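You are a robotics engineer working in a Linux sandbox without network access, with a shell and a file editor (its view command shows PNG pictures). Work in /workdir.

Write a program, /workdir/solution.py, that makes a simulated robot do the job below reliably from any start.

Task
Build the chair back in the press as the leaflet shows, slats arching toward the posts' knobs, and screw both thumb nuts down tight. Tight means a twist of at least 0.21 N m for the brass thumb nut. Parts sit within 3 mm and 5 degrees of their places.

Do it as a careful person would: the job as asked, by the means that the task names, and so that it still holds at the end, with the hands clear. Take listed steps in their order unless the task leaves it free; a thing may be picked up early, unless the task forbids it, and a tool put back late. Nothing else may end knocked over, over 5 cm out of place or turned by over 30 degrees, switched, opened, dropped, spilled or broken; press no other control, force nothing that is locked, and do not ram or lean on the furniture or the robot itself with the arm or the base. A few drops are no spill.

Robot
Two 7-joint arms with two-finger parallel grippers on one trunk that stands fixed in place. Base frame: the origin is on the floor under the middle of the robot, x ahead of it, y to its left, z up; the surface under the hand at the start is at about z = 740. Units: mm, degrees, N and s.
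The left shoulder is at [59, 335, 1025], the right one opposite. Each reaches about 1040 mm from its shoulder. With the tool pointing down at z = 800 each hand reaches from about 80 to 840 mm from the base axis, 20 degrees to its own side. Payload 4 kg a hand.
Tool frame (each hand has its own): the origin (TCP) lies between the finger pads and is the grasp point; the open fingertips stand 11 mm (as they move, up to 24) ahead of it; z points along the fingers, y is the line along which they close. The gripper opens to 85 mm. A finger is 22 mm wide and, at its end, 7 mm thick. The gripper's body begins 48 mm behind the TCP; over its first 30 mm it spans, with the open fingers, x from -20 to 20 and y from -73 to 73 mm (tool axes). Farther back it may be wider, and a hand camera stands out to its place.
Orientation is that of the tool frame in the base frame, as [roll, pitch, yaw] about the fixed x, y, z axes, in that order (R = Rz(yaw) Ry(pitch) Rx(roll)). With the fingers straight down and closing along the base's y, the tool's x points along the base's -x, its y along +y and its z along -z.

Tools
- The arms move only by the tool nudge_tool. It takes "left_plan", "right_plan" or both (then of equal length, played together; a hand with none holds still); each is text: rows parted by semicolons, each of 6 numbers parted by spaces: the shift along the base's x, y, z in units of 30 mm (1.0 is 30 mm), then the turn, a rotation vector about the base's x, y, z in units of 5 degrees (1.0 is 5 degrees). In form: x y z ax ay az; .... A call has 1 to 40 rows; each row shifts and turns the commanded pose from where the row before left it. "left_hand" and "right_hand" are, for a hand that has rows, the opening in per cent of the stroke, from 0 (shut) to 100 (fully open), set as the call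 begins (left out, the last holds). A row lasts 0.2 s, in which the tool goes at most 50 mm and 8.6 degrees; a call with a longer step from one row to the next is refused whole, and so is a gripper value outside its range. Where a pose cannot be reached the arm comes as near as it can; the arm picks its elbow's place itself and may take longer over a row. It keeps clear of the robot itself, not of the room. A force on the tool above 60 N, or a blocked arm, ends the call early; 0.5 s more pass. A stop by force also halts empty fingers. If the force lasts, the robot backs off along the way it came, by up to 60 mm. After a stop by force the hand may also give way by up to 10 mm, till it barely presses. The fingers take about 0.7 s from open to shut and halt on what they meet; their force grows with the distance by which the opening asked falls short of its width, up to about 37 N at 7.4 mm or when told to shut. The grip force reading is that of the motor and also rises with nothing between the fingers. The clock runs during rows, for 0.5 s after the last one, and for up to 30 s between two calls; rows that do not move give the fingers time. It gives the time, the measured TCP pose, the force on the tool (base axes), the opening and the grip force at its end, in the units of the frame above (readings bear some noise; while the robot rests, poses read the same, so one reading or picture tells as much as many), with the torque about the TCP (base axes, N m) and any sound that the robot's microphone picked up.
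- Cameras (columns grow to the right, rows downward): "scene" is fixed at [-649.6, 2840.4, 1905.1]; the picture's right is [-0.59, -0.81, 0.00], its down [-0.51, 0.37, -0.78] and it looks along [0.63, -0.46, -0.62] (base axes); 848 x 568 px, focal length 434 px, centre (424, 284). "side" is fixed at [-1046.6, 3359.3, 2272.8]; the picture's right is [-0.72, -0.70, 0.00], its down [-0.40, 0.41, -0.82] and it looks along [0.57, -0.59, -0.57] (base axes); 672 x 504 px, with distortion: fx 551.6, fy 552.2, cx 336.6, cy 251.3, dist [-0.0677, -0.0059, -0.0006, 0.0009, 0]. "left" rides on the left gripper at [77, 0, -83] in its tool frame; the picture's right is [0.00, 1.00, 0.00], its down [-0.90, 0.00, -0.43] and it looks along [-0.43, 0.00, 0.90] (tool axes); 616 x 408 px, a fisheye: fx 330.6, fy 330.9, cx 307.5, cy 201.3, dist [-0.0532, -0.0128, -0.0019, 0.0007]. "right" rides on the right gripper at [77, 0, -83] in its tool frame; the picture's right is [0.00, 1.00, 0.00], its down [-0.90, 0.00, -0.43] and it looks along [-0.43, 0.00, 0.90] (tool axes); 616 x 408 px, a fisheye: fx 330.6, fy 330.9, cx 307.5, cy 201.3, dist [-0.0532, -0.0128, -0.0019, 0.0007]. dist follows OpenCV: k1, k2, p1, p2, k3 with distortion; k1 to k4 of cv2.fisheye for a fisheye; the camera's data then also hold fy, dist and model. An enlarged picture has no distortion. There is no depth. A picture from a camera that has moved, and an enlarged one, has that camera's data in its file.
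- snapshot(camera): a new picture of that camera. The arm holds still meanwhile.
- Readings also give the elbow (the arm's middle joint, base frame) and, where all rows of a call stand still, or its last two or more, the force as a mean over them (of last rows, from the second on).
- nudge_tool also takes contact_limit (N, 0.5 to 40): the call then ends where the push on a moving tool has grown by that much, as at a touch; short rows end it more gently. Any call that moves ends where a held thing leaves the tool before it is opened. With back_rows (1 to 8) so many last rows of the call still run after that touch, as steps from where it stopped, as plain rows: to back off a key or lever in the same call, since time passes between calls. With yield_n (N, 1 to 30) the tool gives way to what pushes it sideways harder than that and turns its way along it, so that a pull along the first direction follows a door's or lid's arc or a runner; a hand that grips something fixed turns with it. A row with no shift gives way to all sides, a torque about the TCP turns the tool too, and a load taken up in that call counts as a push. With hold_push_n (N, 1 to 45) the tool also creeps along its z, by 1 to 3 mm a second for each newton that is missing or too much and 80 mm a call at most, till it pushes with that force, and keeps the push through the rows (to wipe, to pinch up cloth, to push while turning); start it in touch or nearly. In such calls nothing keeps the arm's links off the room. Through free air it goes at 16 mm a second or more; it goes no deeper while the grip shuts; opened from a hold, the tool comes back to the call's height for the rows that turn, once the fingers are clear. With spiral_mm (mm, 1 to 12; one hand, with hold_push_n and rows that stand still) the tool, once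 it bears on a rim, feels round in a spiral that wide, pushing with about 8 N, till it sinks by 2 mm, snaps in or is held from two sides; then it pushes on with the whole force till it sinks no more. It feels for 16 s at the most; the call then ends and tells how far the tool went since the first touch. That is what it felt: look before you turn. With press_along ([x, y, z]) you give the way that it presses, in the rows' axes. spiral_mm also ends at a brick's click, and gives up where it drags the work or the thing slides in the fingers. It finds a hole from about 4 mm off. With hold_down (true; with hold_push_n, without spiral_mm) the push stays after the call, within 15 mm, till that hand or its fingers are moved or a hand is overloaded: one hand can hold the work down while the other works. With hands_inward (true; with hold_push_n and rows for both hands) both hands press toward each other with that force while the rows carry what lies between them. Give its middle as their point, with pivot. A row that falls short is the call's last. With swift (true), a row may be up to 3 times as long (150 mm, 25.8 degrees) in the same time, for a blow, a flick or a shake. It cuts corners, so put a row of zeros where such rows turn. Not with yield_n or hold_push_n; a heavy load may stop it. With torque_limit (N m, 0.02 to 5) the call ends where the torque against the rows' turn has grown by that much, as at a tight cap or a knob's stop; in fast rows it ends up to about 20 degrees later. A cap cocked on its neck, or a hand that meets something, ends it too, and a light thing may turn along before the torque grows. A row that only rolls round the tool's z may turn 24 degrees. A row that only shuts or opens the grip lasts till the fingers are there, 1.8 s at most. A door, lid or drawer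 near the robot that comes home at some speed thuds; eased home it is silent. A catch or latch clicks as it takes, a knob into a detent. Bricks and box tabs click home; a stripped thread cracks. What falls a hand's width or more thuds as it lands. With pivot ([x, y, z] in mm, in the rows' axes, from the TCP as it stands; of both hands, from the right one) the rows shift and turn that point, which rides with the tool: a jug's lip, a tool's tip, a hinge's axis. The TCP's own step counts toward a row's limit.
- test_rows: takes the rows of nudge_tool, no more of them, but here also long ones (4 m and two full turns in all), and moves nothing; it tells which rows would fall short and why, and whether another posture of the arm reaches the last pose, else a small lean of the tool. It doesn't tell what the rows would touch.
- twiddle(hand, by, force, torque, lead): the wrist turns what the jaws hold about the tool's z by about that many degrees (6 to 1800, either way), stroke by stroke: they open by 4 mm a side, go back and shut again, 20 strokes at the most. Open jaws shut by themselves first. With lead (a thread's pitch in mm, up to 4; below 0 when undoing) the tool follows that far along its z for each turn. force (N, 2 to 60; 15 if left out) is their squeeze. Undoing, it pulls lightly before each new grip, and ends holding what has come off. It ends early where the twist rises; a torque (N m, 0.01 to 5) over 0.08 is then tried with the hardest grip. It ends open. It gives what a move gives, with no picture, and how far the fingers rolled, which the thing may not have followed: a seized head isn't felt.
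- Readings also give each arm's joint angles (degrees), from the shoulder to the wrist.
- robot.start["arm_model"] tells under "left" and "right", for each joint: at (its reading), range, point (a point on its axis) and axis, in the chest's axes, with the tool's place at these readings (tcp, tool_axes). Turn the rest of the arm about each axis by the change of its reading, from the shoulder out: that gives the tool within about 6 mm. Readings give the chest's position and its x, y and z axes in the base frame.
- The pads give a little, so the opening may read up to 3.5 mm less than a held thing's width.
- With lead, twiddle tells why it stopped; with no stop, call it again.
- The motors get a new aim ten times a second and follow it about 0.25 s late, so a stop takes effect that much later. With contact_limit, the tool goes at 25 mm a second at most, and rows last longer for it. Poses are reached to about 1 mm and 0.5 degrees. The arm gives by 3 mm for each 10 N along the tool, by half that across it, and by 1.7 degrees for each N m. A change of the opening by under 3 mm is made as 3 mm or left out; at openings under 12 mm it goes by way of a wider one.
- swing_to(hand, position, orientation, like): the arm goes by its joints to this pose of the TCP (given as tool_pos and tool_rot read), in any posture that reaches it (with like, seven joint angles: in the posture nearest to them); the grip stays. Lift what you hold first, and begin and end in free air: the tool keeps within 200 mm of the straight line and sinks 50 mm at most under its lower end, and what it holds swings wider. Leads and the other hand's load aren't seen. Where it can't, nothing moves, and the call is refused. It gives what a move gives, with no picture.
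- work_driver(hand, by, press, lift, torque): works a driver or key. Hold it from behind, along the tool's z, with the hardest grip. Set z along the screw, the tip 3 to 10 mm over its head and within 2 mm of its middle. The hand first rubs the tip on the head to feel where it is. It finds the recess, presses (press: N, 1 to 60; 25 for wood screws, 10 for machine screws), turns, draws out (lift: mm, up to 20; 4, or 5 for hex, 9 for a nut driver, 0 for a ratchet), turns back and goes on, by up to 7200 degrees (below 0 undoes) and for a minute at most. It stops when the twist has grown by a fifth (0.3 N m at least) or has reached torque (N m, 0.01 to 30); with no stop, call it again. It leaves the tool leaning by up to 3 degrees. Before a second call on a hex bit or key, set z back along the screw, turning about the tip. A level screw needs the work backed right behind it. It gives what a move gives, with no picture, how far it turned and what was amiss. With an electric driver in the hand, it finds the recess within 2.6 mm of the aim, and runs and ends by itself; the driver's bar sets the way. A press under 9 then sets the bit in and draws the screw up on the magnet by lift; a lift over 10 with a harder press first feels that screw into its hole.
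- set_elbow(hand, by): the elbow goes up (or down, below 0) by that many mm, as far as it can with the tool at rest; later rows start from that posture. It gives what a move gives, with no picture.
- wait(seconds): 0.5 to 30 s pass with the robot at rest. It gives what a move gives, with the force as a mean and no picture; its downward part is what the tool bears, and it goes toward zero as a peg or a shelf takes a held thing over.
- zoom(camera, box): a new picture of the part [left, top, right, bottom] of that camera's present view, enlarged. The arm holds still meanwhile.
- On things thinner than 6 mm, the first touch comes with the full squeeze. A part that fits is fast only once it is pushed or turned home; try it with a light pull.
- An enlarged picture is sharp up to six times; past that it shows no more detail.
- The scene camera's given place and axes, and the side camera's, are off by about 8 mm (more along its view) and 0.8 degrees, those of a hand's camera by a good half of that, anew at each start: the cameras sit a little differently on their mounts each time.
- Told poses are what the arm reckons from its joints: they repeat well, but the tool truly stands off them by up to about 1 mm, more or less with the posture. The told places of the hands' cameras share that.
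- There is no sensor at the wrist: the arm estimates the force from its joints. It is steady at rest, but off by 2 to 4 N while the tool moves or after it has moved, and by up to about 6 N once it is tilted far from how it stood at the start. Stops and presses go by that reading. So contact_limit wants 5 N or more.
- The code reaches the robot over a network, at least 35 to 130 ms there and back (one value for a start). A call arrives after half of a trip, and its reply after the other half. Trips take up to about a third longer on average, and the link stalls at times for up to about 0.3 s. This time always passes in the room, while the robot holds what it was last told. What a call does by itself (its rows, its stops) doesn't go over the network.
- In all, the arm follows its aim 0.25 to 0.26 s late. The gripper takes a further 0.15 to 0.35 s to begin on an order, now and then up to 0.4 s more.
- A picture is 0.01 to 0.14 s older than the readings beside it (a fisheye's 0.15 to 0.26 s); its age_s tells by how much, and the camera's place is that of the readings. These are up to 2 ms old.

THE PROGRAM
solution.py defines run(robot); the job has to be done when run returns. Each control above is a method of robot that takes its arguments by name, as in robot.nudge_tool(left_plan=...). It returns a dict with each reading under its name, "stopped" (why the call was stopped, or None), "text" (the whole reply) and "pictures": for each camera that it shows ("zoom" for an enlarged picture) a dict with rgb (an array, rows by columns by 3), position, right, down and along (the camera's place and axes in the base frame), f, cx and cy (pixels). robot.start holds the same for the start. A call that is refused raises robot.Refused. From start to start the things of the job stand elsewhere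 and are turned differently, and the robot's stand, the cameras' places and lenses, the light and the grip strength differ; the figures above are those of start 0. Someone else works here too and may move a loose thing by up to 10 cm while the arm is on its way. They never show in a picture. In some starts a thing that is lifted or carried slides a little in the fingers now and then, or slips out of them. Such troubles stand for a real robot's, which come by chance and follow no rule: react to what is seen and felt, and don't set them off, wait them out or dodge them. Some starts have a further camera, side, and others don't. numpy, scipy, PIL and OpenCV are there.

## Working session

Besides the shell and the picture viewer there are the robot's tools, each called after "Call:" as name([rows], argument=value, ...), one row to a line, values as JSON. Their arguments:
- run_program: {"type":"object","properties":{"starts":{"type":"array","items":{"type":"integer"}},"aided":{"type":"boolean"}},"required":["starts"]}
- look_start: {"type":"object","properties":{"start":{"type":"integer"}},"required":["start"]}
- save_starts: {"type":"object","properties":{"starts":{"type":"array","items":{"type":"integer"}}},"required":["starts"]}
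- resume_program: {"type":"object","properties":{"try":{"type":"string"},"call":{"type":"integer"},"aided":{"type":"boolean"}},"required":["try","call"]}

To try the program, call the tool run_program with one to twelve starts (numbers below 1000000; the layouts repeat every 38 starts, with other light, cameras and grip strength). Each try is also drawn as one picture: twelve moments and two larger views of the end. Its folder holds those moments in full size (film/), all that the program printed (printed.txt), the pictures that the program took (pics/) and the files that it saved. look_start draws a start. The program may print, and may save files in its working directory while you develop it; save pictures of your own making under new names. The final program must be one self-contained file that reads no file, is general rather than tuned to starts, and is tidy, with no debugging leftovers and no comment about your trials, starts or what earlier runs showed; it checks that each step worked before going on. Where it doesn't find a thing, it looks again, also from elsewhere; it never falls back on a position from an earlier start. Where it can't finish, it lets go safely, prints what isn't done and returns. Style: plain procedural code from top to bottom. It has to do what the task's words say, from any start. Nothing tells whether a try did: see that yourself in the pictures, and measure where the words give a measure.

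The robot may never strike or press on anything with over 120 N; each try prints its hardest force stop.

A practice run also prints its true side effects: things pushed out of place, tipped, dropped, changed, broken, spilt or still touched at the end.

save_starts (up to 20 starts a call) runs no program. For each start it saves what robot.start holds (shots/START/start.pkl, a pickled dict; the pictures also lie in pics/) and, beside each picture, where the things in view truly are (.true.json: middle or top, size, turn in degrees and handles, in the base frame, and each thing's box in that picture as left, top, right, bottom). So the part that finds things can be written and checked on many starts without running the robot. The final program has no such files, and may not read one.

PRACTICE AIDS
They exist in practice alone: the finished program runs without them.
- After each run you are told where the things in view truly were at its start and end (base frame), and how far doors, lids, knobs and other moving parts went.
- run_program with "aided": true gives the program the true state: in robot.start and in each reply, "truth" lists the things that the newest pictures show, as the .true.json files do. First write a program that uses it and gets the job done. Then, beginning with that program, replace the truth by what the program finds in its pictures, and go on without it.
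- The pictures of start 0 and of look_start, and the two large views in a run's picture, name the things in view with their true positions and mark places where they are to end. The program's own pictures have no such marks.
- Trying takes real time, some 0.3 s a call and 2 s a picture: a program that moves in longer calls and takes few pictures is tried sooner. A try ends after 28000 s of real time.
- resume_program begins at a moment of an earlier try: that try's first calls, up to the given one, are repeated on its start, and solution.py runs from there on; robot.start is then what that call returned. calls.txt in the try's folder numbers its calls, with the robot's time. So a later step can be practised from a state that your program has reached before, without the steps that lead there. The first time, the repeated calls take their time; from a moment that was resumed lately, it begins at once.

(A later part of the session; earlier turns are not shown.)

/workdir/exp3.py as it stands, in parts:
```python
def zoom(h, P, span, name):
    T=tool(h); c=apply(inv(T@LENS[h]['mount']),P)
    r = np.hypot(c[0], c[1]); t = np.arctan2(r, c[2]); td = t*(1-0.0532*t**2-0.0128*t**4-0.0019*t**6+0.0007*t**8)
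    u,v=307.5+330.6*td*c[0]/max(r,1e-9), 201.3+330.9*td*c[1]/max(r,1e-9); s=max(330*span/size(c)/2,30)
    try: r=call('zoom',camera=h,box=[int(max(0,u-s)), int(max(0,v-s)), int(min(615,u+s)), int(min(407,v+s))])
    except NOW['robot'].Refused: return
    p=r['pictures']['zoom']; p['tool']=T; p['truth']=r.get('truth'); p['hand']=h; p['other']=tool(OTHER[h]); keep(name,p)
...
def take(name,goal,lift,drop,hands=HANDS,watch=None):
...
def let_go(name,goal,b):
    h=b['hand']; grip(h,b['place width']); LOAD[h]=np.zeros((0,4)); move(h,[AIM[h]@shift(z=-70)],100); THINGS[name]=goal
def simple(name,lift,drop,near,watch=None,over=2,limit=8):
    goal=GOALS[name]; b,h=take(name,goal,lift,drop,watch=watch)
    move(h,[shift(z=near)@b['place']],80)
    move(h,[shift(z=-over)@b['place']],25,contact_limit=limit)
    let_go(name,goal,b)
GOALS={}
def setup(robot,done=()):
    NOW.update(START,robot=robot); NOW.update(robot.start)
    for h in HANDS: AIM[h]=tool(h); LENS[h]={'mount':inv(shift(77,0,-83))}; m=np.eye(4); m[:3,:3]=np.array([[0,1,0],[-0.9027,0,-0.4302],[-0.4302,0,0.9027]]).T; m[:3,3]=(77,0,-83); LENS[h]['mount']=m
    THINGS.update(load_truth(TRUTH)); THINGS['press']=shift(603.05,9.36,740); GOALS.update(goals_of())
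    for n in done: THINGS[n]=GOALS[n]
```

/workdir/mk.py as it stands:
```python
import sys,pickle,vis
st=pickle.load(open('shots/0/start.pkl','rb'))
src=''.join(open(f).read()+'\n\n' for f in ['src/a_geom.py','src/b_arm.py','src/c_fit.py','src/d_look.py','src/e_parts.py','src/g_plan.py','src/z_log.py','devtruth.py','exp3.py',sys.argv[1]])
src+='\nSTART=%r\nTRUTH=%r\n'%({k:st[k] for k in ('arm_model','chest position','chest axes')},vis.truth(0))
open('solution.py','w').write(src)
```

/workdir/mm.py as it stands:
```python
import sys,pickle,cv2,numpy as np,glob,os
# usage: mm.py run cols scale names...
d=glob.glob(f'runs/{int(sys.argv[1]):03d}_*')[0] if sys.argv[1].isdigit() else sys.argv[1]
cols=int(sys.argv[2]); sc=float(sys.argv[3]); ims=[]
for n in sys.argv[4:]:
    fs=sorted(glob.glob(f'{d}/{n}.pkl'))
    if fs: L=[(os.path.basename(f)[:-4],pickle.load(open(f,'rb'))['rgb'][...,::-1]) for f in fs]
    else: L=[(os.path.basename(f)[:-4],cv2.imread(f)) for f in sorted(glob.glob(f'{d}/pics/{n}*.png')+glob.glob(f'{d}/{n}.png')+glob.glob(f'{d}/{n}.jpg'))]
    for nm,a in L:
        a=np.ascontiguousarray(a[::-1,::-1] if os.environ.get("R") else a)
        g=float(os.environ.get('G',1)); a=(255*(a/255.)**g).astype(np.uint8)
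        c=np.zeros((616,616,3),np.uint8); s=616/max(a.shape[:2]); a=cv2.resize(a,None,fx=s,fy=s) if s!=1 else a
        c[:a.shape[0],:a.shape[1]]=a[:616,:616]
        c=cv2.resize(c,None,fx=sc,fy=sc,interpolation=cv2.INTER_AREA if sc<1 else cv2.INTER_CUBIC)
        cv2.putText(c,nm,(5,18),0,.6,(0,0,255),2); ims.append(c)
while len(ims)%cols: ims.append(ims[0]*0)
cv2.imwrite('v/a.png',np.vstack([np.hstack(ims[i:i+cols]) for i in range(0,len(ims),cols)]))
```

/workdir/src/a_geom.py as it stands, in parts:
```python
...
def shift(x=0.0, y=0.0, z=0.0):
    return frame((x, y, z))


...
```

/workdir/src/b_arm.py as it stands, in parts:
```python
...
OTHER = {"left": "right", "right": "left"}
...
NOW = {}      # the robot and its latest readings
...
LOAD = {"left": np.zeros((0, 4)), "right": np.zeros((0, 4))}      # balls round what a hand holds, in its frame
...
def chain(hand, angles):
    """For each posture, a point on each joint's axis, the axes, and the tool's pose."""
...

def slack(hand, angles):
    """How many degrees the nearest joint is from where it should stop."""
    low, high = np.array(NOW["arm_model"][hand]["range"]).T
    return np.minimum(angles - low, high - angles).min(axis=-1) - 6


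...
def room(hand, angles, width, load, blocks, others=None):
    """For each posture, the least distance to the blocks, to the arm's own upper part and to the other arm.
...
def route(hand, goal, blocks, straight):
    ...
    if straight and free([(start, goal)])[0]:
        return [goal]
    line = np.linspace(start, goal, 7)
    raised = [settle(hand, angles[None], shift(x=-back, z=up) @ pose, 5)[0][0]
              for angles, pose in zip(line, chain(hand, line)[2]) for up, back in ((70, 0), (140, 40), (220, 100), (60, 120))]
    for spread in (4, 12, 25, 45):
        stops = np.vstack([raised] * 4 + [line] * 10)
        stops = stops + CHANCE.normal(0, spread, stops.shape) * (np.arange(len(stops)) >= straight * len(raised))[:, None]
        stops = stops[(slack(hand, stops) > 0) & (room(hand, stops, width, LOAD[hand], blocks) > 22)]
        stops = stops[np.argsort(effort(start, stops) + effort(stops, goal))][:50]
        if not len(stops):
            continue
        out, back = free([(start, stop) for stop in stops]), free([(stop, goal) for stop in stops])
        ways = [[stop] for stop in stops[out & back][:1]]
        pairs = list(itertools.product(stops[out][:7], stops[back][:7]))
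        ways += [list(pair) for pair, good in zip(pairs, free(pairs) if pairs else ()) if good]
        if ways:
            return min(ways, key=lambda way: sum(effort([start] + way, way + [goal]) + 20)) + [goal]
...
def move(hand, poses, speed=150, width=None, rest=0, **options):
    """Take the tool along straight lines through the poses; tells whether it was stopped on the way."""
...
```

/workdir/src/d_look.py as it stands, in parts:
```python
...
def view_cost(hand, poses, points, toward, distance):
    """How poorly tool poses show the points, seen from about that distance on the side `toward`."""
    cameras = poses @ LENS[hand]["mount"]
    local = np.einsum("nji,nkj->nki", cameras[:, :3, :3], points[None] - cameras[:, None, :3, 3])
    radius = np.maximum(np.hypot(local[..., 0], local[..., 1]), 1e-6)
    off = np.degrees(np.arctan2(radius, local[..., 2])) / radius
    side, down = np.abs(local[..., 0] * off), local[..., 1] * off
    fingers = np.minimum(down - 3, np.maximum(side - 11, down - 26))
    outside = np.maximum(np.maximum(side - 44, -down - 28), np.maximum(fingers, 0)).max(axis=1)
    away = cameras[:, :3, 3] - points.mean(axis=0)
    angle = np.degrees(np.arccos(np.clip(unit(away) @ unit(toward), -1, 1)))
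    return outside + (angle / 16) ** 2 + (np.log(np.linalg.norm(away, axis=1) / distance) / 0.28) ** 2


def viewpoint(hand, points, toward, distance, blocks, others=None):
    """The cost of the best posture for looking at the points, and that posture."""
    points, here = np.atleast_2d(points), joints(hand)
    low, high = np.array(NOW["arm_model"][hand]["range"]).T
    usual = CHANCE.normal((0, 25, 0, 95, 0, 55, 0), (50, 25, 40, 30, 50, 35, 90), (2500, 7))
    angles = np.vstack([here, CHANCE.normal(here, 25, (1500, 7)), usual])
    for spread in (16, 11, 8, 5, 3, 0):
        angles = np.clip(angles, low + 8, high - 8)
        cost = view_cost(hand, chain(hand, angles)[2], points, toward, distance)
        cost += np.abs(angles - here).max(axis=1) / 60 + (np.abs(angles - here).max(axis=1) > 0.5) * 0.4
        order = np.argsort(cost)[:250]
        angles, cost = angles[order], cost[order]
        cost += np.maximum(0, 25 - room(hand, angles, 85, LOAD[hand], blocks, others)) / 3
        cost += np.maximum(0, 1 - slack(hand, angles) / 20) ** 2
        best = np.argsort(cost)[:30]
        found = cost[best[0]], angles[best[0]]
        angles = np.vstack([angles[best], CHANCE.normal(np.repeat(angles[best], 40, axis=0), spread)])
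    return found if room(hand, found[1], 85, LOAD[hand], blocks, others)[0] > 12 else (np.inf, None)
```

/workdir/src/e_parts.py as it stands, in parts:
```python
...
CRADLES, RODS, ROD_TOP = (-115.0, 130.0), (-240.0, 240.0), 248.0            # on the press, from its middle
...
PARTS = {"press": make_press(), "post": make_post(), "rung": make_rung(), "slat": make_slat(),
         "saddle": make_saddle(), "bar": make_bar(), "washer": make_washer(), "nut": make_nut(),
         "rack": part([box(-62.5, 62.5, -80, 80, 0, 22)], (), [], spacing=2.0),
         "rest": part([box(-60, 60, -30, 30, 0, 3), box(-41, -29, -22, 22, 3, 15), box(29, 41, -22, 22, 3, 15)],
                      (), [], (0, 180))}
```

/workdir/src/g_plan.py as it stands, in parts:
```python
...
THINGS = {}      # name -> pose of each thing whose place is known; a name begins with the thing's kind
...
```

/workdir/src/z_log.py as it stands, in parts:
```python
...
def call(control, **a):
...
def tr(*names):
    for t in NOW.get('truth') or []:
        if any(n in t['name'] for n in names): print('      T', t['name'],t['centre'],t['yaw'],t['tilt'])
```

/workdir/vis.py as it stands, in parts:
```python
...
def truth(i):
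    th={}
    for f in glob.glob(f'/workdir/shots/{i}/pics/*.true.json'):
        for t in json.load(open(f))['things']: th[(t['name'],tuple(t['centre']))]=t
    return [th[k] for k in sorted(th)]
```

```bash
cd /workdir; python3 - <<'E'
s=open('src/b_arm.py').read()
s=s.replace('''def slack(hand, angles):
    """How many degrees the nearest joint is from where it should stop."""
    low, high = np.array(NOW["arm_model"][hand]["range"]).T
    return np.minimum(angles - low, high - angles).min(axis=-1) - 6
''','''def limits(hand):
    """The ranges that the joints are kept in; the wrist is never bent backward."""
    low, high = np.array(NOW["arm_model"][hand]["range"]).T
    return np.maximum(low + 6, (-130, -60, -130, 0, -130, 2, -180)), np.minimum(high - 6, (130, 120, 130, 180, 130, 120, 180))


def slack(hand, angles):
    """How many degrees the nearest joint is from where it should stop."""
    low, high = limits(hand)
    return np.minimum(angles - low, high - angles).min(axis=-1)
''')
s=s.replace('''        stops = stops[(slack(hand, stops) > 0) & (room(hand, stops, width, LOAD[hand], blocks) > 22)]
''','''        stops = stops[(slack(hand, stops) > 0) & (chain(hand, stops)[2][:, 2, 2] < -0.2)]
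        stops = stops[room(hand, stops, width, LOAD[hand], blocks) > 22]
''')
open('src/b_arm.py','w').write(s)
s=open('src/d_look.py').read()
s=s.replace('''np.array(NOW["arm_model"][hand]["range"]).T''','limits(hand)').replace('low + 8, high - 8','low + 2, high - 2')
s=s.replace('''    return outside + (angle''','''    return outside + 20 * np.maximum(0, poses[:, 2, 2] + 0.25) + (angle''')
open('src/d_look.py','w').write(s)
E
cat > e4.py <<'E'
def run(robot):
    setup(robot,['post lower','rung 0','rung 1','rung 2','slat 0','slat 1','slat 2','post upper'])
    for n in ('saddle 0','saddle 1'):
        simple(n,50,40,16); tr('saddle')
    name='bar 0'; goal=GOALS[name]; b,h=take(name,goal,60,55,watch=[(603,249,990),(603,-231,990)]); o=OTHER[h]
    move(h,[shift(z=46)@b['place']],60,rest=1)
    zoom(o,(603,249,1000),70,'bar_a'); zoom(o,(603,-231,1000),70,'bar_b')
    move(h,[shift(z=-2)@b['place']],25,contact_limit=8)
    zoom(o,(603,249,980),90,'bar_c'); zoom(o,(603,-231,980),90,'bar_d'); tr('bar','saddle')
    let_go(name,goal,b)
    zoom(o,(603,249,980),90,'bar_e'); tr('bar','saddle')
E
python3 mk.py e4.py
```

```text
(no output)
```

Call:
resume_program(try="012_start0", call=120, aided=true)

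```text
start 0: the program ran to its end; ended at 294 s after 44 calls; force stops 0; side effects: none; picture: runs/014_start0/film.png
truly, at the start (base frame, mm): ash chair post middle [361.0, -34.0, 754.0], turned -92.0 degrees; ash chair post middle [419.0, 93.0, 754.0], turned -89.0 degrees; short oak rung middle [450.0, 454.0, 818.0], turned -90.0 degrees; short oak rung middle [505.0, 454.0, 818.0], turned -90.0 degrees; short oak rung middle [560.0, 454.0, 818.0], turned -90.0 degrees; arched cherry slat middle [451.0, 382.0, 818.0], turned -90.0 degrees; arched cherry slat middle [506.0, 382.0, 818.0], turned -90.0 degrees; arched cherry slat middle [561.0, 382.0, 818.0], turned -90.0 degrees; walnut saddle block middle [436.0, -351.0, 752.0], turned -29.0 degrees; walnut saddle block middle [341.0, -377.0, 752.0], turned -174.0 degrees; press bar middle [521.0, 27.0, 750.0], turned -88.0 degrees; steel washer middle [621.0, -319.0, 756.0], turned -107.0 degrees; steel washer middle [601.0, -386.0, 756.0], turned -107.0 degrees; brass thumb nut middle [357.0, -292.0, 747.0], turned -87.0 degrees; brass thumb nut middle [414.0, -417.0, 747.0], turned -67.0 degrees
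truly, at the end (base frame, mm): ash chair post middle [603.0, 3.0, 782.0], turned -90.0 degrees; ash chair post middle [603.0, 3.0, 920.0], turned -90.0 degrees; short oak rung middle [603.0, 170.0, 851.0], turned -135.0 degrees; short oak rung middle [603.0, 110.0, 851.0], turned -150.0 degrees; short oak rung middle [603.0, 50.0, 851.0], turned -150.0 degrees; arched cherry slat middle [603.0, -21.0, 851.0], turned -90.0 degrees; arched cherry slat middle [603.0, -81.0, 851.0], turned -90.0 degrees; arched cherry slat middle [603.0, -141.0, 851.0], turned -90.0 degrees; walnut saddle block middle [603.0, 139.0, 934.0], turned 90.0 degrees; walnut saddle block middle [603.0, -106.0, 934.0], turned 90.0 degrees; press bar middle [603.0, 9.0, 956.0], turned -90.0 degrees; steel washer middle [621.0, -319.0, 756.0], turned -107.0 degrees; steel washer middle [601.0, -386.0, 756.0], turned -107.0 degrees; brass thumb nut middle [357.0, -292.0, 747.0], turned -87.0 degrees; brass thumb nut middle [414.0, -417.0, 747.0], turned -67.0 degrees; leaflet middle [828.0, -194.0, 873.0], turned -93.0 degrees
 -12.1, -69.2] F [1.6, -0.5, 0.1] T [0.16, 0.17, 0.12] w 43.7 J [-10, 33, -36, 105, 7, 44, 43] dq 0.7  
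   #27 274s swing l [519.7, 69.7, 828.7] [179.9, -30.1, -88.2] F [0.9, 0.3, 1.2] T [-0.05, 0.06, -0.13] w 43.7 J [-16, 52, -48, 100, 15, 30, 60] dq 0.3  
   #28 276s nudge l [520.4, 34.6, 768.0] [179.9, -30.1, -88.2] F [0.7, 0.7, 0.5] T [0.07, 0.02, -0.08] w 46.6 J [-9, 58, -43, 99, 17, 22, 58]  {'left_hand': 54.12} 
   #29 277s nudge l [520.4, 35.1, 768.1] [179.9, -30.1, -87.9] F [0.2, 0.0, 1.3] T [-0.08, 0.05, -0.13] w 30.0 J [-9, 57, -43, 99, 17, 22, 57]  {'left_hand': 0.0} 
   #30 278s nudge l [520.6, 35.7, 827.9] [179.8, -30.0, -87.8] F [-0.6, 0.1, -3.5] T [0.02, -0.19, -0.05] w 30.0 J [-11, 52, -46, 98, 14, 29, 56]   
   #31 280s nudge r [379.6, -330.2, 1130.2] [-179.9, -20.1, -0.1] F [1.7, -0.5, 0.6] T [-0.08, 0.37, -0.16] w 84.7 J [2, -13, 1, 106, 0, 67, 0]  {'right_hand': 100.0} 
view 1.4262016490668175
   #32 282s swing r [374.5, -151.1, 1107.9] [-173.0, -39.1, 6.2] F [2.8, -2.9, 0.3] T [0.32, 0.46, 0.24] w 84.7 J [-2, -21, -28, 121, -5, 38, -15] dq 0.9  
   #33 284s swing l [421.7, 13.4, 902.9] [170.5, -28.8, -85.5] F [0.5, 0.2, -1.5] T [0.17, -0.18, -0.33] w 30.0 J [-8, 39, -47, 103, -2, 39, 59] dq 0.5  
   #34 287s swing l [515.7, 18.4, 1064.4] [172.2, -29.1, -85.4] F [-1.7, 1.2, -3.6] T [-0.37, -0.33, -0.01] w 30.0 J [-2, 33, -38, 71, -9, 71, 61] dq 0.4  
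   #35 288s swing l [602.8, 16.8, 1028.5] [179.7, -30.1, -89.9] F [0.6, -0.8, -2.4] T [0.25, 0.01, -0.11] w 30.0 J [0, 41, -33, 62, -6, 68, 67] dq 0.3  
   #36 289s nudge l [603.1, 16.8, 1020.8] [179.7, -30.2, -89.8] F [0.6, -1.2, -2.2] T [0.16, -0.09, -0.08] w 30.0 J [0, 42, -33, 63, -6, 66, 67]   
   #39 292s nudge l [602.5, 17.2, 974.0] [-179.9, -29.8, -89.9] F [-1.2, 1.7, 1.0] T [-0.09, -0.18, 0.05] w 30.0 J [0, 44, -33, 69, -5, 59, 69]  {'contact_limit': 8} 
      T walnut saddle block [603.0, 139.0, 934.0] 90.0 0
      T walnut saddle block [603.0, -106.0, 934.0] 90.0 0
      T press bar [603.0, 9.0, 956.0] -90.0 0
   #42 293s nudge l [602.6, 17.2, 971.9] [-179.9, -29.8, -89.9] F [-0.9, 1.3, 0.2] T [-0.09, -0.17, 0.07] w 46.6 J [0, 44, -33, 69, -5, 59, 69]  {'left_hand': 54.12} 
   #43 294s nudge l [602.5, 52.3, 1033.9] [-179.9, -29.9, -89.9] F [0.4, 1.8, -0.5] T [-0.36, -0.2, -0.07] w 46.2 J [-3, 40, -34, 64, -6, 68, 70]   
      T walnut saddle block [603.0, 139.0, 934.0] 90.0 0
      T walnut saddle block [603.0, -106.0, 934.0] 90.0 0
      T press bar [603.0, 9.0, 956.0] -90.0 0
```

```bash
cd /workdir; cat runs/014_start0/printed.txt | cut -c1-220 | head -30; python3 mm.py 14 3 0.75 bar_a bar_b bar_c bar_d bar_e; tail -3 runs/014_start0/calls.txt
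```

```text
== saddle 0 right 3.2017543207196932 50
   #1 223s swing r [354.2, -375.5, 834.1] [-180.0, 10.1, 6.1] F [-0.5, 0.0, 0.8] T [0.12, -0.08, -0.15] w 85.1 J [-7, 25, 0, 121, 3, 42, 9] dq 1.0  
   #2 224s nudge r [354.2, -375.4, 834.1] [-180.0, 10.1, 6.1] F [-0.2, -0.1, 0.8] T [0.16, -0.05, -0.15] w 66.2 J [-7, 25, 0, 121, 3, 42, 9]  {'right_hand': 77.65} 
   #3 225s nudge r [341.6, -376.8, 765.5] [-180.0, 10.2, 6.1] F [-0.3, -0.8, 1.7] T [0.13, -0.05, -0.12] w 66.2 J [-7, 35, 0, 127, 4, 27, 8]   
   #4 227s nudge r [341.9, -377.0, 765.6] [-180.0, 10.2, 6.1] F [0.5, -0.2, 0.7] T [0.05, 0.14, -0.15] w 50.0 J [-7, 35, 0, 127, 4, 27, 9]  {'right_hand': 0.0} 
   #5 228s nudge r [342.3, -376.7, 815.8] [-180.0, 10.1, 6.1] F [0.0, -0.4, -0.6] T [0.36, 0.33, -0.11] w 50.0 J [-7, 27, 0, 125, 4, 37, 9]   
   #6 232s swing l [379.7, 330.3, 1130.1] [179.9, -20.1, 0.0] F [2.6, -3.3, -0.9] T [0.54, 0.31, 0.27] w 43.7 J [1, -13, 1, 106, 0, 67, 0] dq 0.3  
   #7 237s swing r [513.1, -255.3, 1044.5] [177.7, 6.5, -68.5] F [-0.8, -0.8, 0.4] T [0.07, -0.18, -0.13] w 50.0 J [26, 25, 33, 77, -18, 86, -61] dq 2.6  
   #8 239s swing r [603.4, -106.6, 986.9] [-180.0, 9.9, -90.1] F [-0.2, -1.3, 0.5] T [0.2, 0.03, -0.14] w 50.0 J [39, 43, 47, 64, -40, 84, -86] dq 2.1  
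   #9 240s nudge r [602.7, -106.1, 963.2] [179.9, 9.9, -90.0] F [0.6, -1.0, 1.6] T [0.05, 0.09, -0.2] w 50.0 J [39, 44, 46, 67, -40, 81, -85]   
   #10 241s nudge r [603.0, -106.3, 947.1] [-179.9, 10.0, -90.0] F [1.0, -0.9, 4.5] T [0.16, 0.23, -0.19] w 50.0 J [39, 44, 45, 69, -41, 78, -84]  {'contact_limit': 8} 
   #11 242s nudge r [602.9, -106.4, 945.1] [-179.9, 10.0, -90.0] F [0.5, -1.6, 1.4] T [0.23, 0.19, -0.16] w 65.9 J [39, 44, 45, 69, -41, 78, -84]  {'right_hand': 77.65} 
   #12 244s nudge r [603.0, -119.2, 1014.8] [-179.8, 10.0, -90.0] F [0.6, -1.1, 0.6] T [0.24, 0.24, -0.09] w 65.9 J [37, 41, 46, 61, -38, 87, -87]   
      T walnut saddle block [436.0, -351.0, 752.0] -29.0 0
      T walnut saddle block [603.0, -106.0, 934.0] 90.0 0
== saddle 1 right 2.431714780520496 28
   #13 246s swing r [504.1, -213.5, 1040.2] [175.8, -9.2, -107.5] F [0.0, 0.7, 1.4] T [0.14, 0.15, -0.23] w 65.9 J [47, 33, 53, 73, -18, 92, -104] dq 1.5  
   #14 248s swing r [456.1, -314.9, 838.5] [-179.9, -29.9, -119.2] F [-1.8, 1.1, 0.5] T [-0.28, -0.29, -0.05] w 65.9 J [46, 50, 48, 96, -11, 64, -116] dq 0.3  
   #15 249s nudge r [456.1, -314.8, 838.5] [-179.9, -29.9, -119.2] F [-1.8, 1.0, 0.5] T [-0.28, -0.3, -0.06] w 44.0 J [46, 50, 48, 96, -11, 64, -116]  {'right_hand': 51.76} 
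   #16 251s nudge r [438.7, -345.5, 777.9] [180.0, -29.9, -119.2] F [-1.5, 1.3, 1.6] T [0.14, -0.39, 0.17] w 44.0 J [43, 54, 45, 103, -14, 53, -114]   
   #17 252s nudge r [439.8, -345.3, 777.7] [180.0, -29.9, -119.2] F [-1.9, 0.4, 1.6] T [0.19, -0.37, 0.11] w 28.1 J [43, 54, 45, 103, -14, 53, -114]  {'right_hand': 0.0} 
   #18 253s nudge r [439.5, -345.1, 827.5] [180.0, -29.9, -119.1] F [-1.2, 0.0, 0.2] T [0.15, -0.14, -0.16] w 28.1 J [44, 49, 49, 102, -11, 58, -114]   
   #19 256s swing r [469.5, -129.0, 1082.1] [173.2, -23.4, -51.6] F [0.7, 0.5, 0.9] T [-0.12, 0.12, -0.38] w 28.1 J [58, 25, 27, 74, 12, 87, -86] dq 0.3  
   #20 258s swing r [596.3, 140.0, 999.6] [179.9, -30.2, -0.1] F [1.4, -1.8, 0.8] T [0.11, 0.47, -0.04] w 28.1 J [51, 44, 2, 55, 24, 62, -59] dq 2.0  
   #21 259s nudge r [596.4, 139.3, 975.2] [179.8, -30.1, 0.3] F [1.1, -0.5, 1.6] T [-0.18, 0.49, 0.06] w 28.1 J [51, 45, 2, 58, 25, 58, -60]   
   #22 260s nudge r [596.0, 139.3, 959.6] [179.9, -30.2, 0.2] F [2.1, -2.1, 3.5] T [0.0, 0.54, 0.04] w 28.1 J [52, 46, 2, 60, 25, 56, -61]  {'contact_limit': 8} 
   #23 262s nudge r [595.8, 139.4, 958.1] [179.9, -30.2, 0.2] F [1.1, -2.4, 2.9] T [0.05, 0.48, 0.06] w 43.7 J [52, 46, 2, 60, 25, 55, -61]  {'right_hand': 51.76} 
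   #24 263s nudge r [561.1, 140.0, 1018.3] [179.9, -30.2, 0.2] F [2.1, -1.9, 0.4] T [0.2, 0.47, 0.09] w 43.7 J [54, 40, 2, 60, 24, 62, -61]   
      T walnut saddle block [603.0, 139.0, 934.0] 90.0 0
      T walnut saddle block [603.0, -106.0, 934.0] 90.0 0
162 292.8 s nudge_tool
163 294.1 s nudge_tool
164 294.2 s zoom
```

View /workdir/v/a.png

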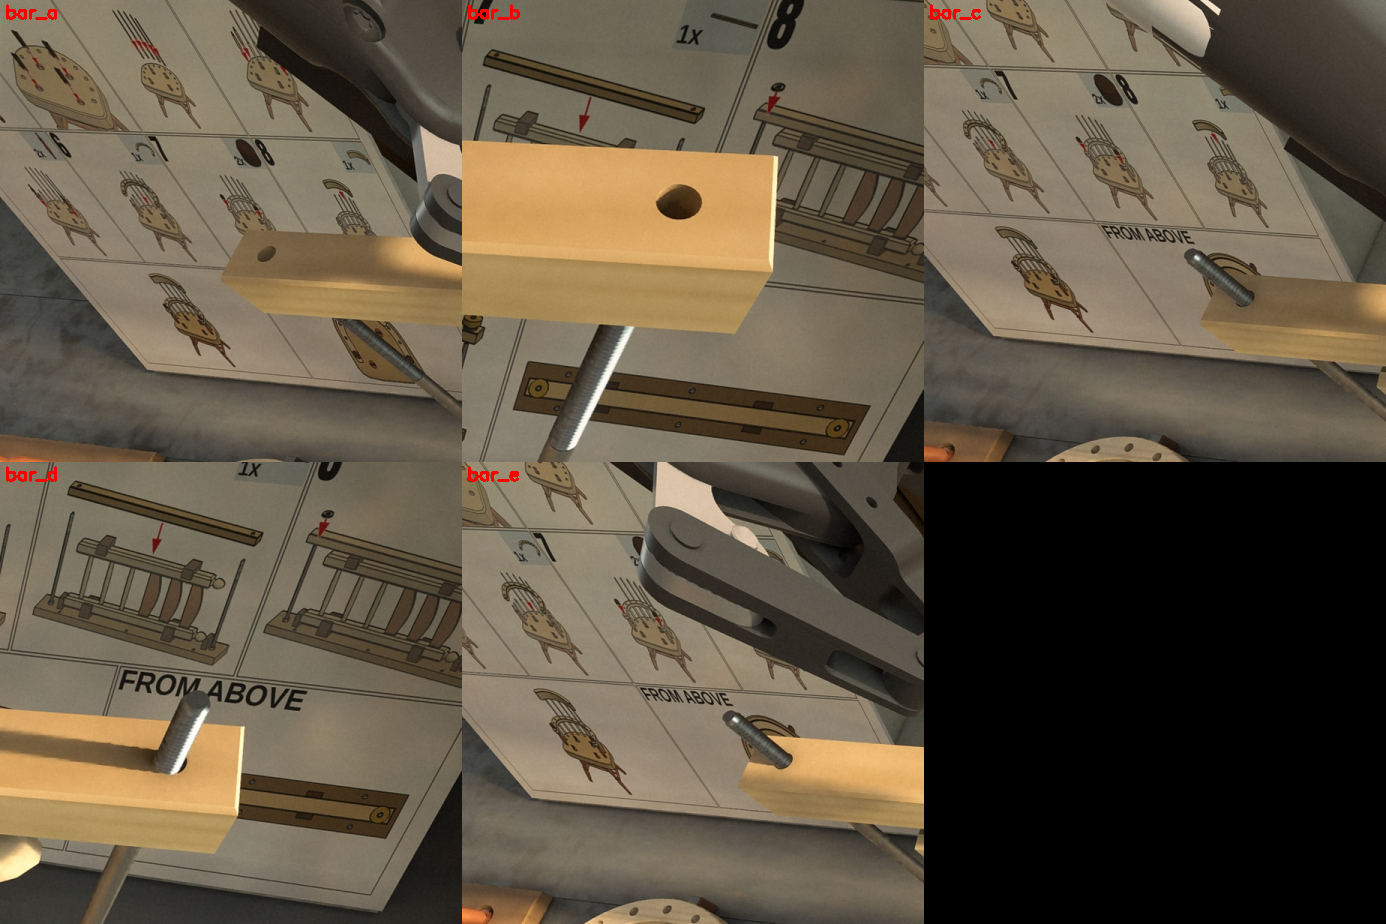

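```bash
cd /workdir; cat > e5.py <<'E'
def run(robot):
    setup(robot,['post lower','rung 0','rung 1','rung 2','slat 0','slat 1','slat 2','post upper','saddle 0','saddle 1','bar 0'])
    P=THINGS['press']
    for k in range(2):
        name='washer %d'%k; goal=P@shift(0,RODS[k],233)
        b,h=take(name,goal,40,45)
        move(h,[shift(z=22)@b['place']],60,rest=1)
        zoom(h,(603,9.36+RODS[k],990),70,'w%d_a'%k)
        move(h,[b['place']],25,contact_limit=6,rest=1)
        zoom(h,(603,9.36+RODS[k],975),70,'w%d_b'%k)
        let_go(name,P@shift(0,RODS[k],227.5),b); tr('washer')
    PARTS['nut']['grasps']=PARTS['nut']['grasps'][:1]
    name='nut 0'; goal=P@shift(0,RODS[0],248+7.5)
    b,h=take(name,goal,40,30)
    move(h,[shift(z=6)@b['place']],60,rest=1)
    zoom(h,(603,9.36+RODS[0],990),70,'n_a')
    move(h,[shift(z=-6)@b['place']],10,contact_limit=6,rest=1)
    zoom(h,(603,9.36+RODS[0],990),70,'n_b'); tr('nut')
    call('twiddle',hand=h,by=360,lead=1.25,torque=0.25)
    zoom(h,(603,9.36+RODS[0],990),70,'n_c'); tr('nut')
    call('twiddle',hand=h,by=720,lead=1.25,torque=0.25)
    zoom(h,(603,9.36+RODS[0],990),70,'n_d'); tr('nut')
E
python3 mk.py e5.py
```

```text
(no output)
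```

Call:
resume_program(try="014_start0", call=164, aided=true)

```text
start 0: the program crashed; ended at 314 s after 14 calls; force stops 0; side effects: none; picture: runs/015_start0/film.png
truly, at the start (base frame, mm): ash chair post middle [361.0, -34.0, 754.0], turned -92.0 degrees; ash chair post middle [419.0, 93.0, 754.0], turned -89.0 degrees; short oak rung middle [450.0, 454.0, 818.0], turned -90.0 degrees; short oak rung middle [505.0, 454.0, 818.0], turned -90.0 degrees; short oak rung middle [560.0, 454.0, 818.0], turned -90.0 degrees; arched cherry slat middle [451.0, 382.0, 818.0], turned -90.0 degrees; arched cherry slat middle [506.0, 382.0, 818.0], turned -90.0 degrees; arched cherry slat middle [561.0, 382.0, 818.0], turned -90.0 degrees; walnut saddle block middle [436.0, -351.0, 752.0], turned -29.0 degrees; walnut saddle block middle [341.0, -377.0, 752.0], turned -174.0 degrees; press bar middle [521.0, 27.0, 750.0], turned -88.0 degrees; steel washer middle [621.0, -319.0, 756.0], turned -107.0 degrees; steel washer middle [601.0, -386.0, 756.0], turned -107.0 degrees; brass thumb nut middle [357.0, -292.0, 747.0], turned -87.0 degrees; brass thumb nut middle [414.0, -417.0, 747.0], turned -67.0 degrees
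truly, at the end (base frame, mm): ash chair post middle [603.0, 3.0, 782.0], turned -90.0 degrees; ash chair post middle [603.0, 3.0, 920.0], turned -90.0 degrees; short oak rung middle [603.0, 170.0, 851.0], turned -135.0 degrees; short oak rung middle [603.0, 110.0, 851.0], turned -150.0 degrees; short oak rung middle [603.0, 50.0, 851.0], turned -150.0 degrees; arched cherry slat middle [603.0, -21.0, 851.0], turned -90.0 degrees; arched cherry slat middle [603.0, -81.0, 851.0], turned -90.0 degrees; arched cherry slat middle [603.0, -141.0, 851.0], turned -90.0 degrees; walnut saddle block middle [603.0, 139.0, 934.0], turned 90.0 degrees; walnut saddle block middle [603.0, -106.0, 934.0], turned 90.0 degrees; press bar middle [603.0, 9.0, 956.0], turned -90.0 degrees; steel washer middle [621.0, -319.0, 756.0], turned -107.0 degrees; steel washer middle [603.0, -230.0, 967.0], turned -50.0 degrees; brass thumb nut middle [357.0, -292.0, 747.0], turned -87.0 degrees; leaflet middle [828.0, -194.0, 873.0], turned -93.0 degrees; washer rest middle [611.0, -352.0, 747.0], turned -107.0 degrees
84.7 J [-2, 16, 2, 105, -8, 43, -14] dq 0.9  
   #2 299s swing r [589.0, -378.7, 843.9] [179.8, -9.9, -31.7] F [1.2, 0.2, 1.1] T [0.25, 0.31, -0.2] w 84.7 J [9, 37, 18, 96, -10, 39, -19] dq 0.5  
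   #3 300s nudge r [588.9, -378.5, 844.2] [179.9, -9.9, -31.7] F [0.8, 0.0, 1.5] T [0.26, 0.23, -0.16] w 39.6 J [9, 37, 18, 96, -10, 39, -19]  {'right_hand': 47.06} 
   #4 302s nudge r [599.0, -384.9, 775.3] [179.8, -9.9, -31.8] F [1.0, 0.5, 0.5] T [0.07, 0.13, 0.01] w 39.6 J [6, 45, 16, 96, -12, 31, -17]   
   #5 303s nudge r [598.9, -384.9, 775.2] [179.8, -9.8, -31.8] F [1.0, 0.3, 0.5] T [0.12, 0.12, 0.02] w 22.6 J [6, 45, 16, 96, -12, 31, -17]  {'right_hand': 0.0} 
   #6 304s nudge r [598.8, -384.9, 815.6] [179.8, -9.8, -31.8] F [0.6, 0.6, -0.3] T [-0.08, 0.2, -0.16] w 22.6 J [7, 41, 17, 95, -11, 36, -18]   
   #7 306s swing r [557.4, -361.8, 1050.3] [179.0, -20.5, -11.9] F [1.3, -0.3, -0.9] T [0.02, 0.15, -0.2] w 22.6 J [9, 12, 13, 95, 1, 52, -10] dq 0.5  
   #8 308s swing r [600.3, -231.3, 1036.5] [179.9, -10.1, 15.1] F [1.8, -1.7, 1.0] T [0.3, 0.47, -0.06] w 22.6 J [10, 26, 0, 74, -1, 68, 5] dq 0.4  
   #9 309s nudge r [600.5, -231.6, 1013.8] [179.8, -10.1, 15.0] F [1.1, -1.0, 1.9] T [0.26, 0.37, -0.07] w 22.6 J [10, 27, 0, 77, -1, 64, 5]   
   #11 311s nudge r [601.0, -230.8, 992.5] [179.9, -10.3, 15.0] F [2.9, 1.3, 1.9] T [0.18, 0.15, -0.08] w 22.6 J [9, 27, 0, 80, -1, 61, 5]  {'contact_limit': 6} 
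   #13 312s nudge r [600.5, -231.6, 992.2] [-179.7, -10.0, 15.0] F [1.1, -0.5, 0.6] T [0.18, 0.18, -0.07] w 40.3 J [9, 28, 0, 80, -1, 61, 6]  {'right_hand': 47.06} 
   #14 314s nudge r [588.9, -234.6, 1061.0] [-180.0, -9.9, 15.0] F [0.3, -1.6, 0.0] T [0.34, 0.29, -0.08] w 40.3 J [9, 24, 0, 73, -1, 72, 5]   
      T steel washer [621.0, -319.0, 756.0] -107.0 0
      T steel washer [603.0, -230.0, 967.0] -50.0 0
      T washer rest [611.0, -352.0, 747.0] -107.0 0
Traceback (most recent call last):
  File "solution.py", line 928, in run
    b,h=take(name,goal,40,45)
        ~~~~^^^^^^^^^^^^^^^^^
  File "solution.py", line 898, in take
    b=choose_grasp(name,[(goal,0)],lift,drop,hands); h=b['hand']; print('==',name,h,b['cost'],b['width'])
                                                       ~^^^^^^^^
TypeError: 'NoneType' object is not subscriptable
```

```bash
cd /workdir; python3 mm.py 15 2 0.9 w0_a w0_b; grep -n "==" runs/015_start0/printed.txt
```

```text
1:== washer 0 right 1.2296948504315512 24
26:    b=choose_grasp(name,[(goal,0)],lift,drop,hands); h=b['hand']; print('==',name,h,b['cost'],b['width'])
```

View /workdir/v/a.png

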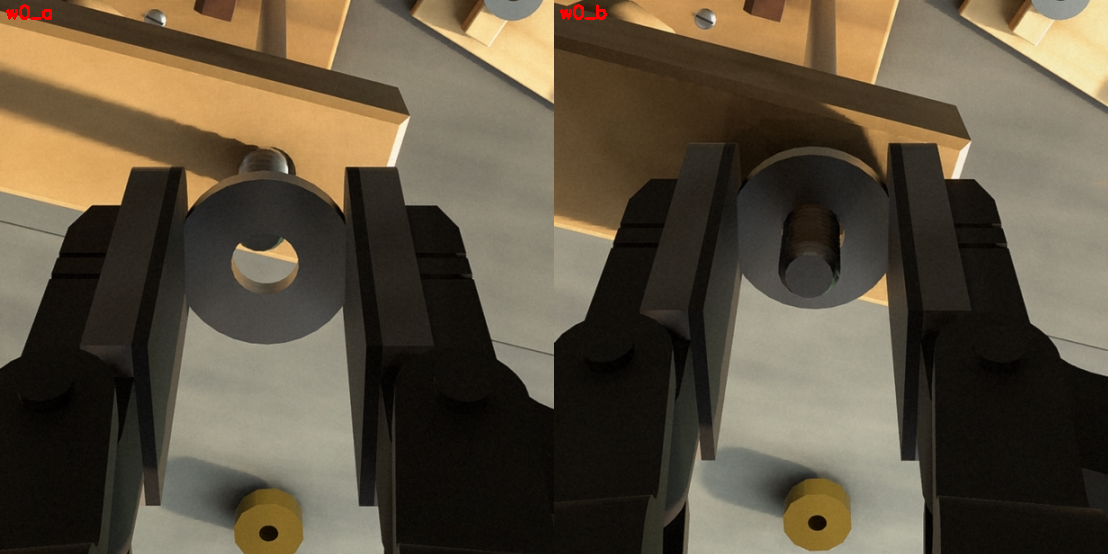

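```bash
cd /workdir; cat t4.py t3.py; python3 - <<'E'
import vis
for i in range(38):
    T=vis.truth(i)
    print(i,[(t['name'][:12],[int(v) for v in t['centre'][:2]],int(t['yaw'])) for t in T if 'washer' in t['name'] or 'press' in t['name'] and 'bar' not in t['name']])
E
```

```text
from dimfit import *
g2=load(['src/a_geom.py','src/b_arm.py','src/e_parts.py']); PARTS=g2['PARTS']
np.set_printoptions(precision=2,suppress=True,linewidth=170)
MOUNT_ERROR['right']=np.array([2.49,3.76,0.32,0.27,-0.19,-0.01])
P=shift(603.05,9.36,740); LOW=P@shift(0,-7,42)@turn(z=-90)
sh={n:L(11,n,h) for n,h in (('tops_a','left'),('tops_b','left'),('tops_c','right'),('tops_d','right'))}
st=[(PARTS['rung'],LOW@shift(x,0,69)) for x in (-167,-107.5,-48)]+[(PARTS['slat'],LOW@shift(x,0,69)) for x in (17,77,137)]
ims=[draw(g,s,[(PARTS['press'],P),(PARTS['post'],LOW)]+st) for s in sh.values()]
sheet(ims,2,'v/b.png')
from dv import *
import time,vis
g=load(['src/a_geom.py','src/b_arm.py','src/c_fit.py','src/d_look.py','src/e_parts.py','src/g_plan.py','devtruth.py']); globals().update(g)
np.set_printoptions(precision=0,suppress=True,linewidth=170)
NOW.update(pickle.load(open('shots/0/start.pkl','rb')))
for h in HANDS: NOW[h+'_joint angles']=[0,0,0,100,0,60,0]
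THINGS.update(load_truth(vis.truth(0))); THINGS['press']=shift(603.05,9.36,740)
def hp(T):
    z=T[:3,2]; x=T[:3,0]; y=T[:3,1]; h=np.degrees(np.arctan2(y[0],-y[1])); f=np.array([np.cos(np.radians(h)),np.sin(np.radians(h)),0]); return '%s h%4.0f p%3.0f'%(T[:3,3],h,np.degrees(np.arctan2(z@f,-z[2])))
for n,goal in goals_of().items():
    t=time.time(); b=choose_grasp(n,[(goal,0)],50,40)
    print(n,'%.1fs'%(time.time()-t),b and (b['hand'],round(b['cost'],1),b['width'],hp(b['pick']),b['pick width'],hp(b['place']),b['place width']))
    THINGS[n]=goal
THINGS.update({k:v for k,v in load_truth(vis.truth(0)).items() if k.startswith(('nut','washer 1'))})
n='washer 1'; th=part_of(n)
for G,w,c in th['grasps']:
    picks=THINGS[n]@th['alike']@G; pl=goals_of()[n]@th['alike']@G
    print(c,rough_costs('right',n,picks,50,w,blocks_but(n),THINGS[n])[0].min(),rough_costs('right',n,pl,40,w,blocks_but(n),goals_of()[n])[0].min(), hand_room(picks,w,blocks_but(n)).max(), hand_room(pl,w,blocks_but(n)).max())
0 [('steel washer', [601, -386], -107), ('steel washer', [621, -319], -107)]
1 [('steel washer', [769, -412], -103), ('steel washer', [785, -344], -103)]
2 [('steel washer', [656, -400], -102), ('steel washer', [670, -331], -102)]
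3 [('steel washer', [652, -395], -95), ('steel washer', [658, -326], -95)]
4 [('steel washer', [719, -436], -98), ('steel washer', [728, -367], -98)]
5 [('steel washer', [665, -384], -73), ('steel washer', [685, -451], -73)]
6 [('steel washer', [601, -362], -88), ('steel washer', [604, -432], -88)]
7 [('steel washer', [753, -310], -88), ('steel washer', [756, -380], -88)]
8 [('steel washer', [545, -419], -88), ('steel washer', [547, -489], -88)]
9 [('steel washer', [624, -373], -83), ('steel washer', [633, -443], -83)]
10 [('steel washer', [558, -326], -81), ('steel washer', [570, -395], -81)]
11 [('steel washer', [708, -332], -78), ('steel washer', [722, -400], -78)]
12 [('steel washer', [616, -354], -81), ('steel washer', [626, -423], -81)]
13 [('steel washer', [558, -445], -90), ('steel washer', [558, -375], -90)]
14 [('steel washer', [718, -404], -97), ('steel washer', [726, -335], -97)]
15 [('steel washer', [695, -415], -100), ('steel washer', [707, -346], -100)]
16 [('steel washer', [602, -434], -113), ('steel washer', [629, -370], -113)]
17 [('steel washer', [558, -445], -90), ('steel washer', [558, -375], -90)]
18 [('steel washer', [706, -510], -92), ('steel washer', [708, -440], -92)]
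19 [('steel washer', [602, -332], -72), ('steel washer', [623, -398], -72)]
20 [('steel washer', [710, -313], -86), ('steel washer', [715, -382], -86)]
21 [('steel washer', [658, -395], -90), ('steel washer', [658, -325], -90)]
22 [('steel washer', [526, -357], -94), ('steel washer', [531, -287], -94), ('washer rest', [528, -322], -94)]
23 [('steel washer', [744, -496], -114), ('steel washer', [773, -432], -114)]
24 [('steel washer', [606, -412], -92), ('steel washer', [609, -343], -92)]
25 [('steel washer', [658, -395], -90), ('steel washer', [658, -325], -90)]
26 [('steel washer', [621, -403], -96), ('steel washer', [629, -334], -96)]
27 [('steel washer', [740, -360], -81), ('steel washer', [751, -429], -81)]
28 [('steel washer', [712, -369], -96), ('steel washer', [719, -299], -96)]
29 [('steel washer', [583, -429], -93), ('steel washer', [587, -359], -93)]
30 [('steel washer', [615, -423], -91), ('steel washer', [616, -353], -91)]
31 [('steel washer', [597, -319], -72), ('steel washer', [618, -386], -72)]
32 [('steel washer', [613, -354], -87), ('steel washer', [617, -424], -87)]
33 [('steel washer', [655, -435], -89), ('steel washer', [657, -505], -89)]
34 [('steel washer', [616, -309], -75), ('steel washer', [634, -377], -75)]
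35 [('steel washer', [598, -291], -71), ('steel washer', [621, -357], -71)]
36 [('steel washer', [661, -343], -80), ('steel washer', [672, -412], -80)]
37 [('steel washer', [666, -325], -75), ('steel washer', [684, -392], -75)]
```

```bash
cd /workdir; sed -i "s/for k in range(2):/THINGS['washer 0']=P@shift(0,RODS[0],227.5)\n    for k in (1,):/; s/RODS\[k\],233/RODS[k],238/; s/shift(z=22)@b/shift(z=17)@b/" e5.py; python3 mk.py e5.py; tail -2 runs/015_start0/calls.txt
```

```text
177 312.2 s nudge_tool
178 313.5 s nudge_tool
```

Call:
resume_program(try="015_start0", call=178, aided=true)

```text
start 0: the program crashed; ended at 314 s after 0 calls; force stops 0; side effects: none; picture: runs/016_start0/film.png
truly, at the start (base frame, mm): ash chair post middle [361.0, -34.0, 754.0], turned -92.0 degrees; ash chair post middle [419.0, 93.0, 754.0], turned -89.0 degrees; short oak rung middle [450.0, 454.0, 818.0], turned -90.0 degrees; short oak rung middle [505.0, 454.0, 818.0], turned -90.0 degrees; short oak rung middle [560.0, 454.0, 818.0], turned -90.0 degrees; arched cherry slat middle [451.0, 382.0, 818.0], turned -90.0 degrees; arched cherry slat middle [506.0, 382.0, 818.0], turned -90.0 degrees; arched cherry slat middle [561.0, 382.0, 818.0], turned -90.0 degrees; walnut saddle block middle [436.0, -351.0, 752.0], turned -29.0 degrees; walnut saddle block middle [341.0, -377.0, 752.0], turned -174.0 degrees; press bar middle [521.0, 27.0, 750.0], turned -88.0 degrees; steel washer middle [621.0, -319.0, 756.0], turned -107.0 degrees; steel washer middle [601.0, -386.0, 756.0], turned -107.0 degrees; brass thumb nut middle [357.0, -292.0, 747.0], turned -87.0 degrees; brass thumb nut middle [414.0, -417.0, 747.0], turned -67.0 degrees
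truly, at the end (base frame, mm): ash chair post middle [603.0, 3.0, 782.0], turned -90.0 degrees; ash chair post middle [603.0, 3.0, 920.0], turned -90.0 degrees; short oak rung middle [603.0, 170.0, 851.0], turned -135.0 degrees; short oak rung middle [603.0, 110.0, 851.0], turned -150.0 degrees; short oak rung middle [603.0, 50.0, 851.0], turned -150.0 degrees; arched cherry slat middle [603.0, -21.0, 851.0], turned -90.0 degrees; arched cherry slat middle [603.0, -81.0, 851.0], turned -90.0 degrees; arched cherry slat middle [603.0, -141.0, 851.0], turned -90.0 degrees; walnut saddle block middle [603.0, 139.0, 934.0], turned 90.0 degrees; walnut saddle block middle [603.0, -106.0, 934.0], turned 90.0 degrees; press bar middle [603.0, 9.0, 956.0], turned -90.0 degrees; steel washer middle [621.0, -319.0, 756.0], turned -107.0 degrees; steel washer middle [603.0, -230.0, 967.0], turned -50.0 degrees; brass thumb nut middle [357.0, -292.0, 747.0], turned -87.0 degrees; brass thumb nut middle [414.0, -417.0, 747.0], turned -67.0 degrees; leaflet middle [828.0, -194.0, 873.0], turned -93.0 degrees
== washer 1 left 4.051983103768564 24
Traceback (most recent call last):
  File "solution.py", line 929, in run
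    b,h=take(name,goal,40,45)
        ~~~~^^^^^^^^^^^^^^^^^
  File "solution.py", line 899, in take
    goto(h,pick_path(b['pick'],lift),b['pick width'],name)
    ~~~~^^^^^^^^^^^^^^^^^^^^^^^^^^^^^^^^^^^^^^^^^^^^^^^^^^
  File "solution.py", line 891, in goto
    travel(h,q,blocks_but() if not len(LOAD[h]) else blocks_but(name))
    ~~~~~~^^^^^^^^^^^^^^^^^^^^^^^^^^^^^^^^^^^^^^^^^^^^^^^^^^^^^^^^^^^^
  File "solution.py", line 394, in travel
    if all(swing(hand, stop) for stop in route(hand, goal, blocks, attempt == 0)):
                                         ~~~~~^^^^^^^^^^^^^^^^^^^^^^^^^^^^^^^^^^
  File "solution.py", line 365, in route
    raise Trouble(f"the {hand} arm finds no free way")
<run_path>.Trouble: the left arm finds no free way
```

```bash
cd /workdir; sed -i "s/for k in (1,):/for k in ():/" e5.py; python3 mk.py e5.py
```

```text
(no output)
```

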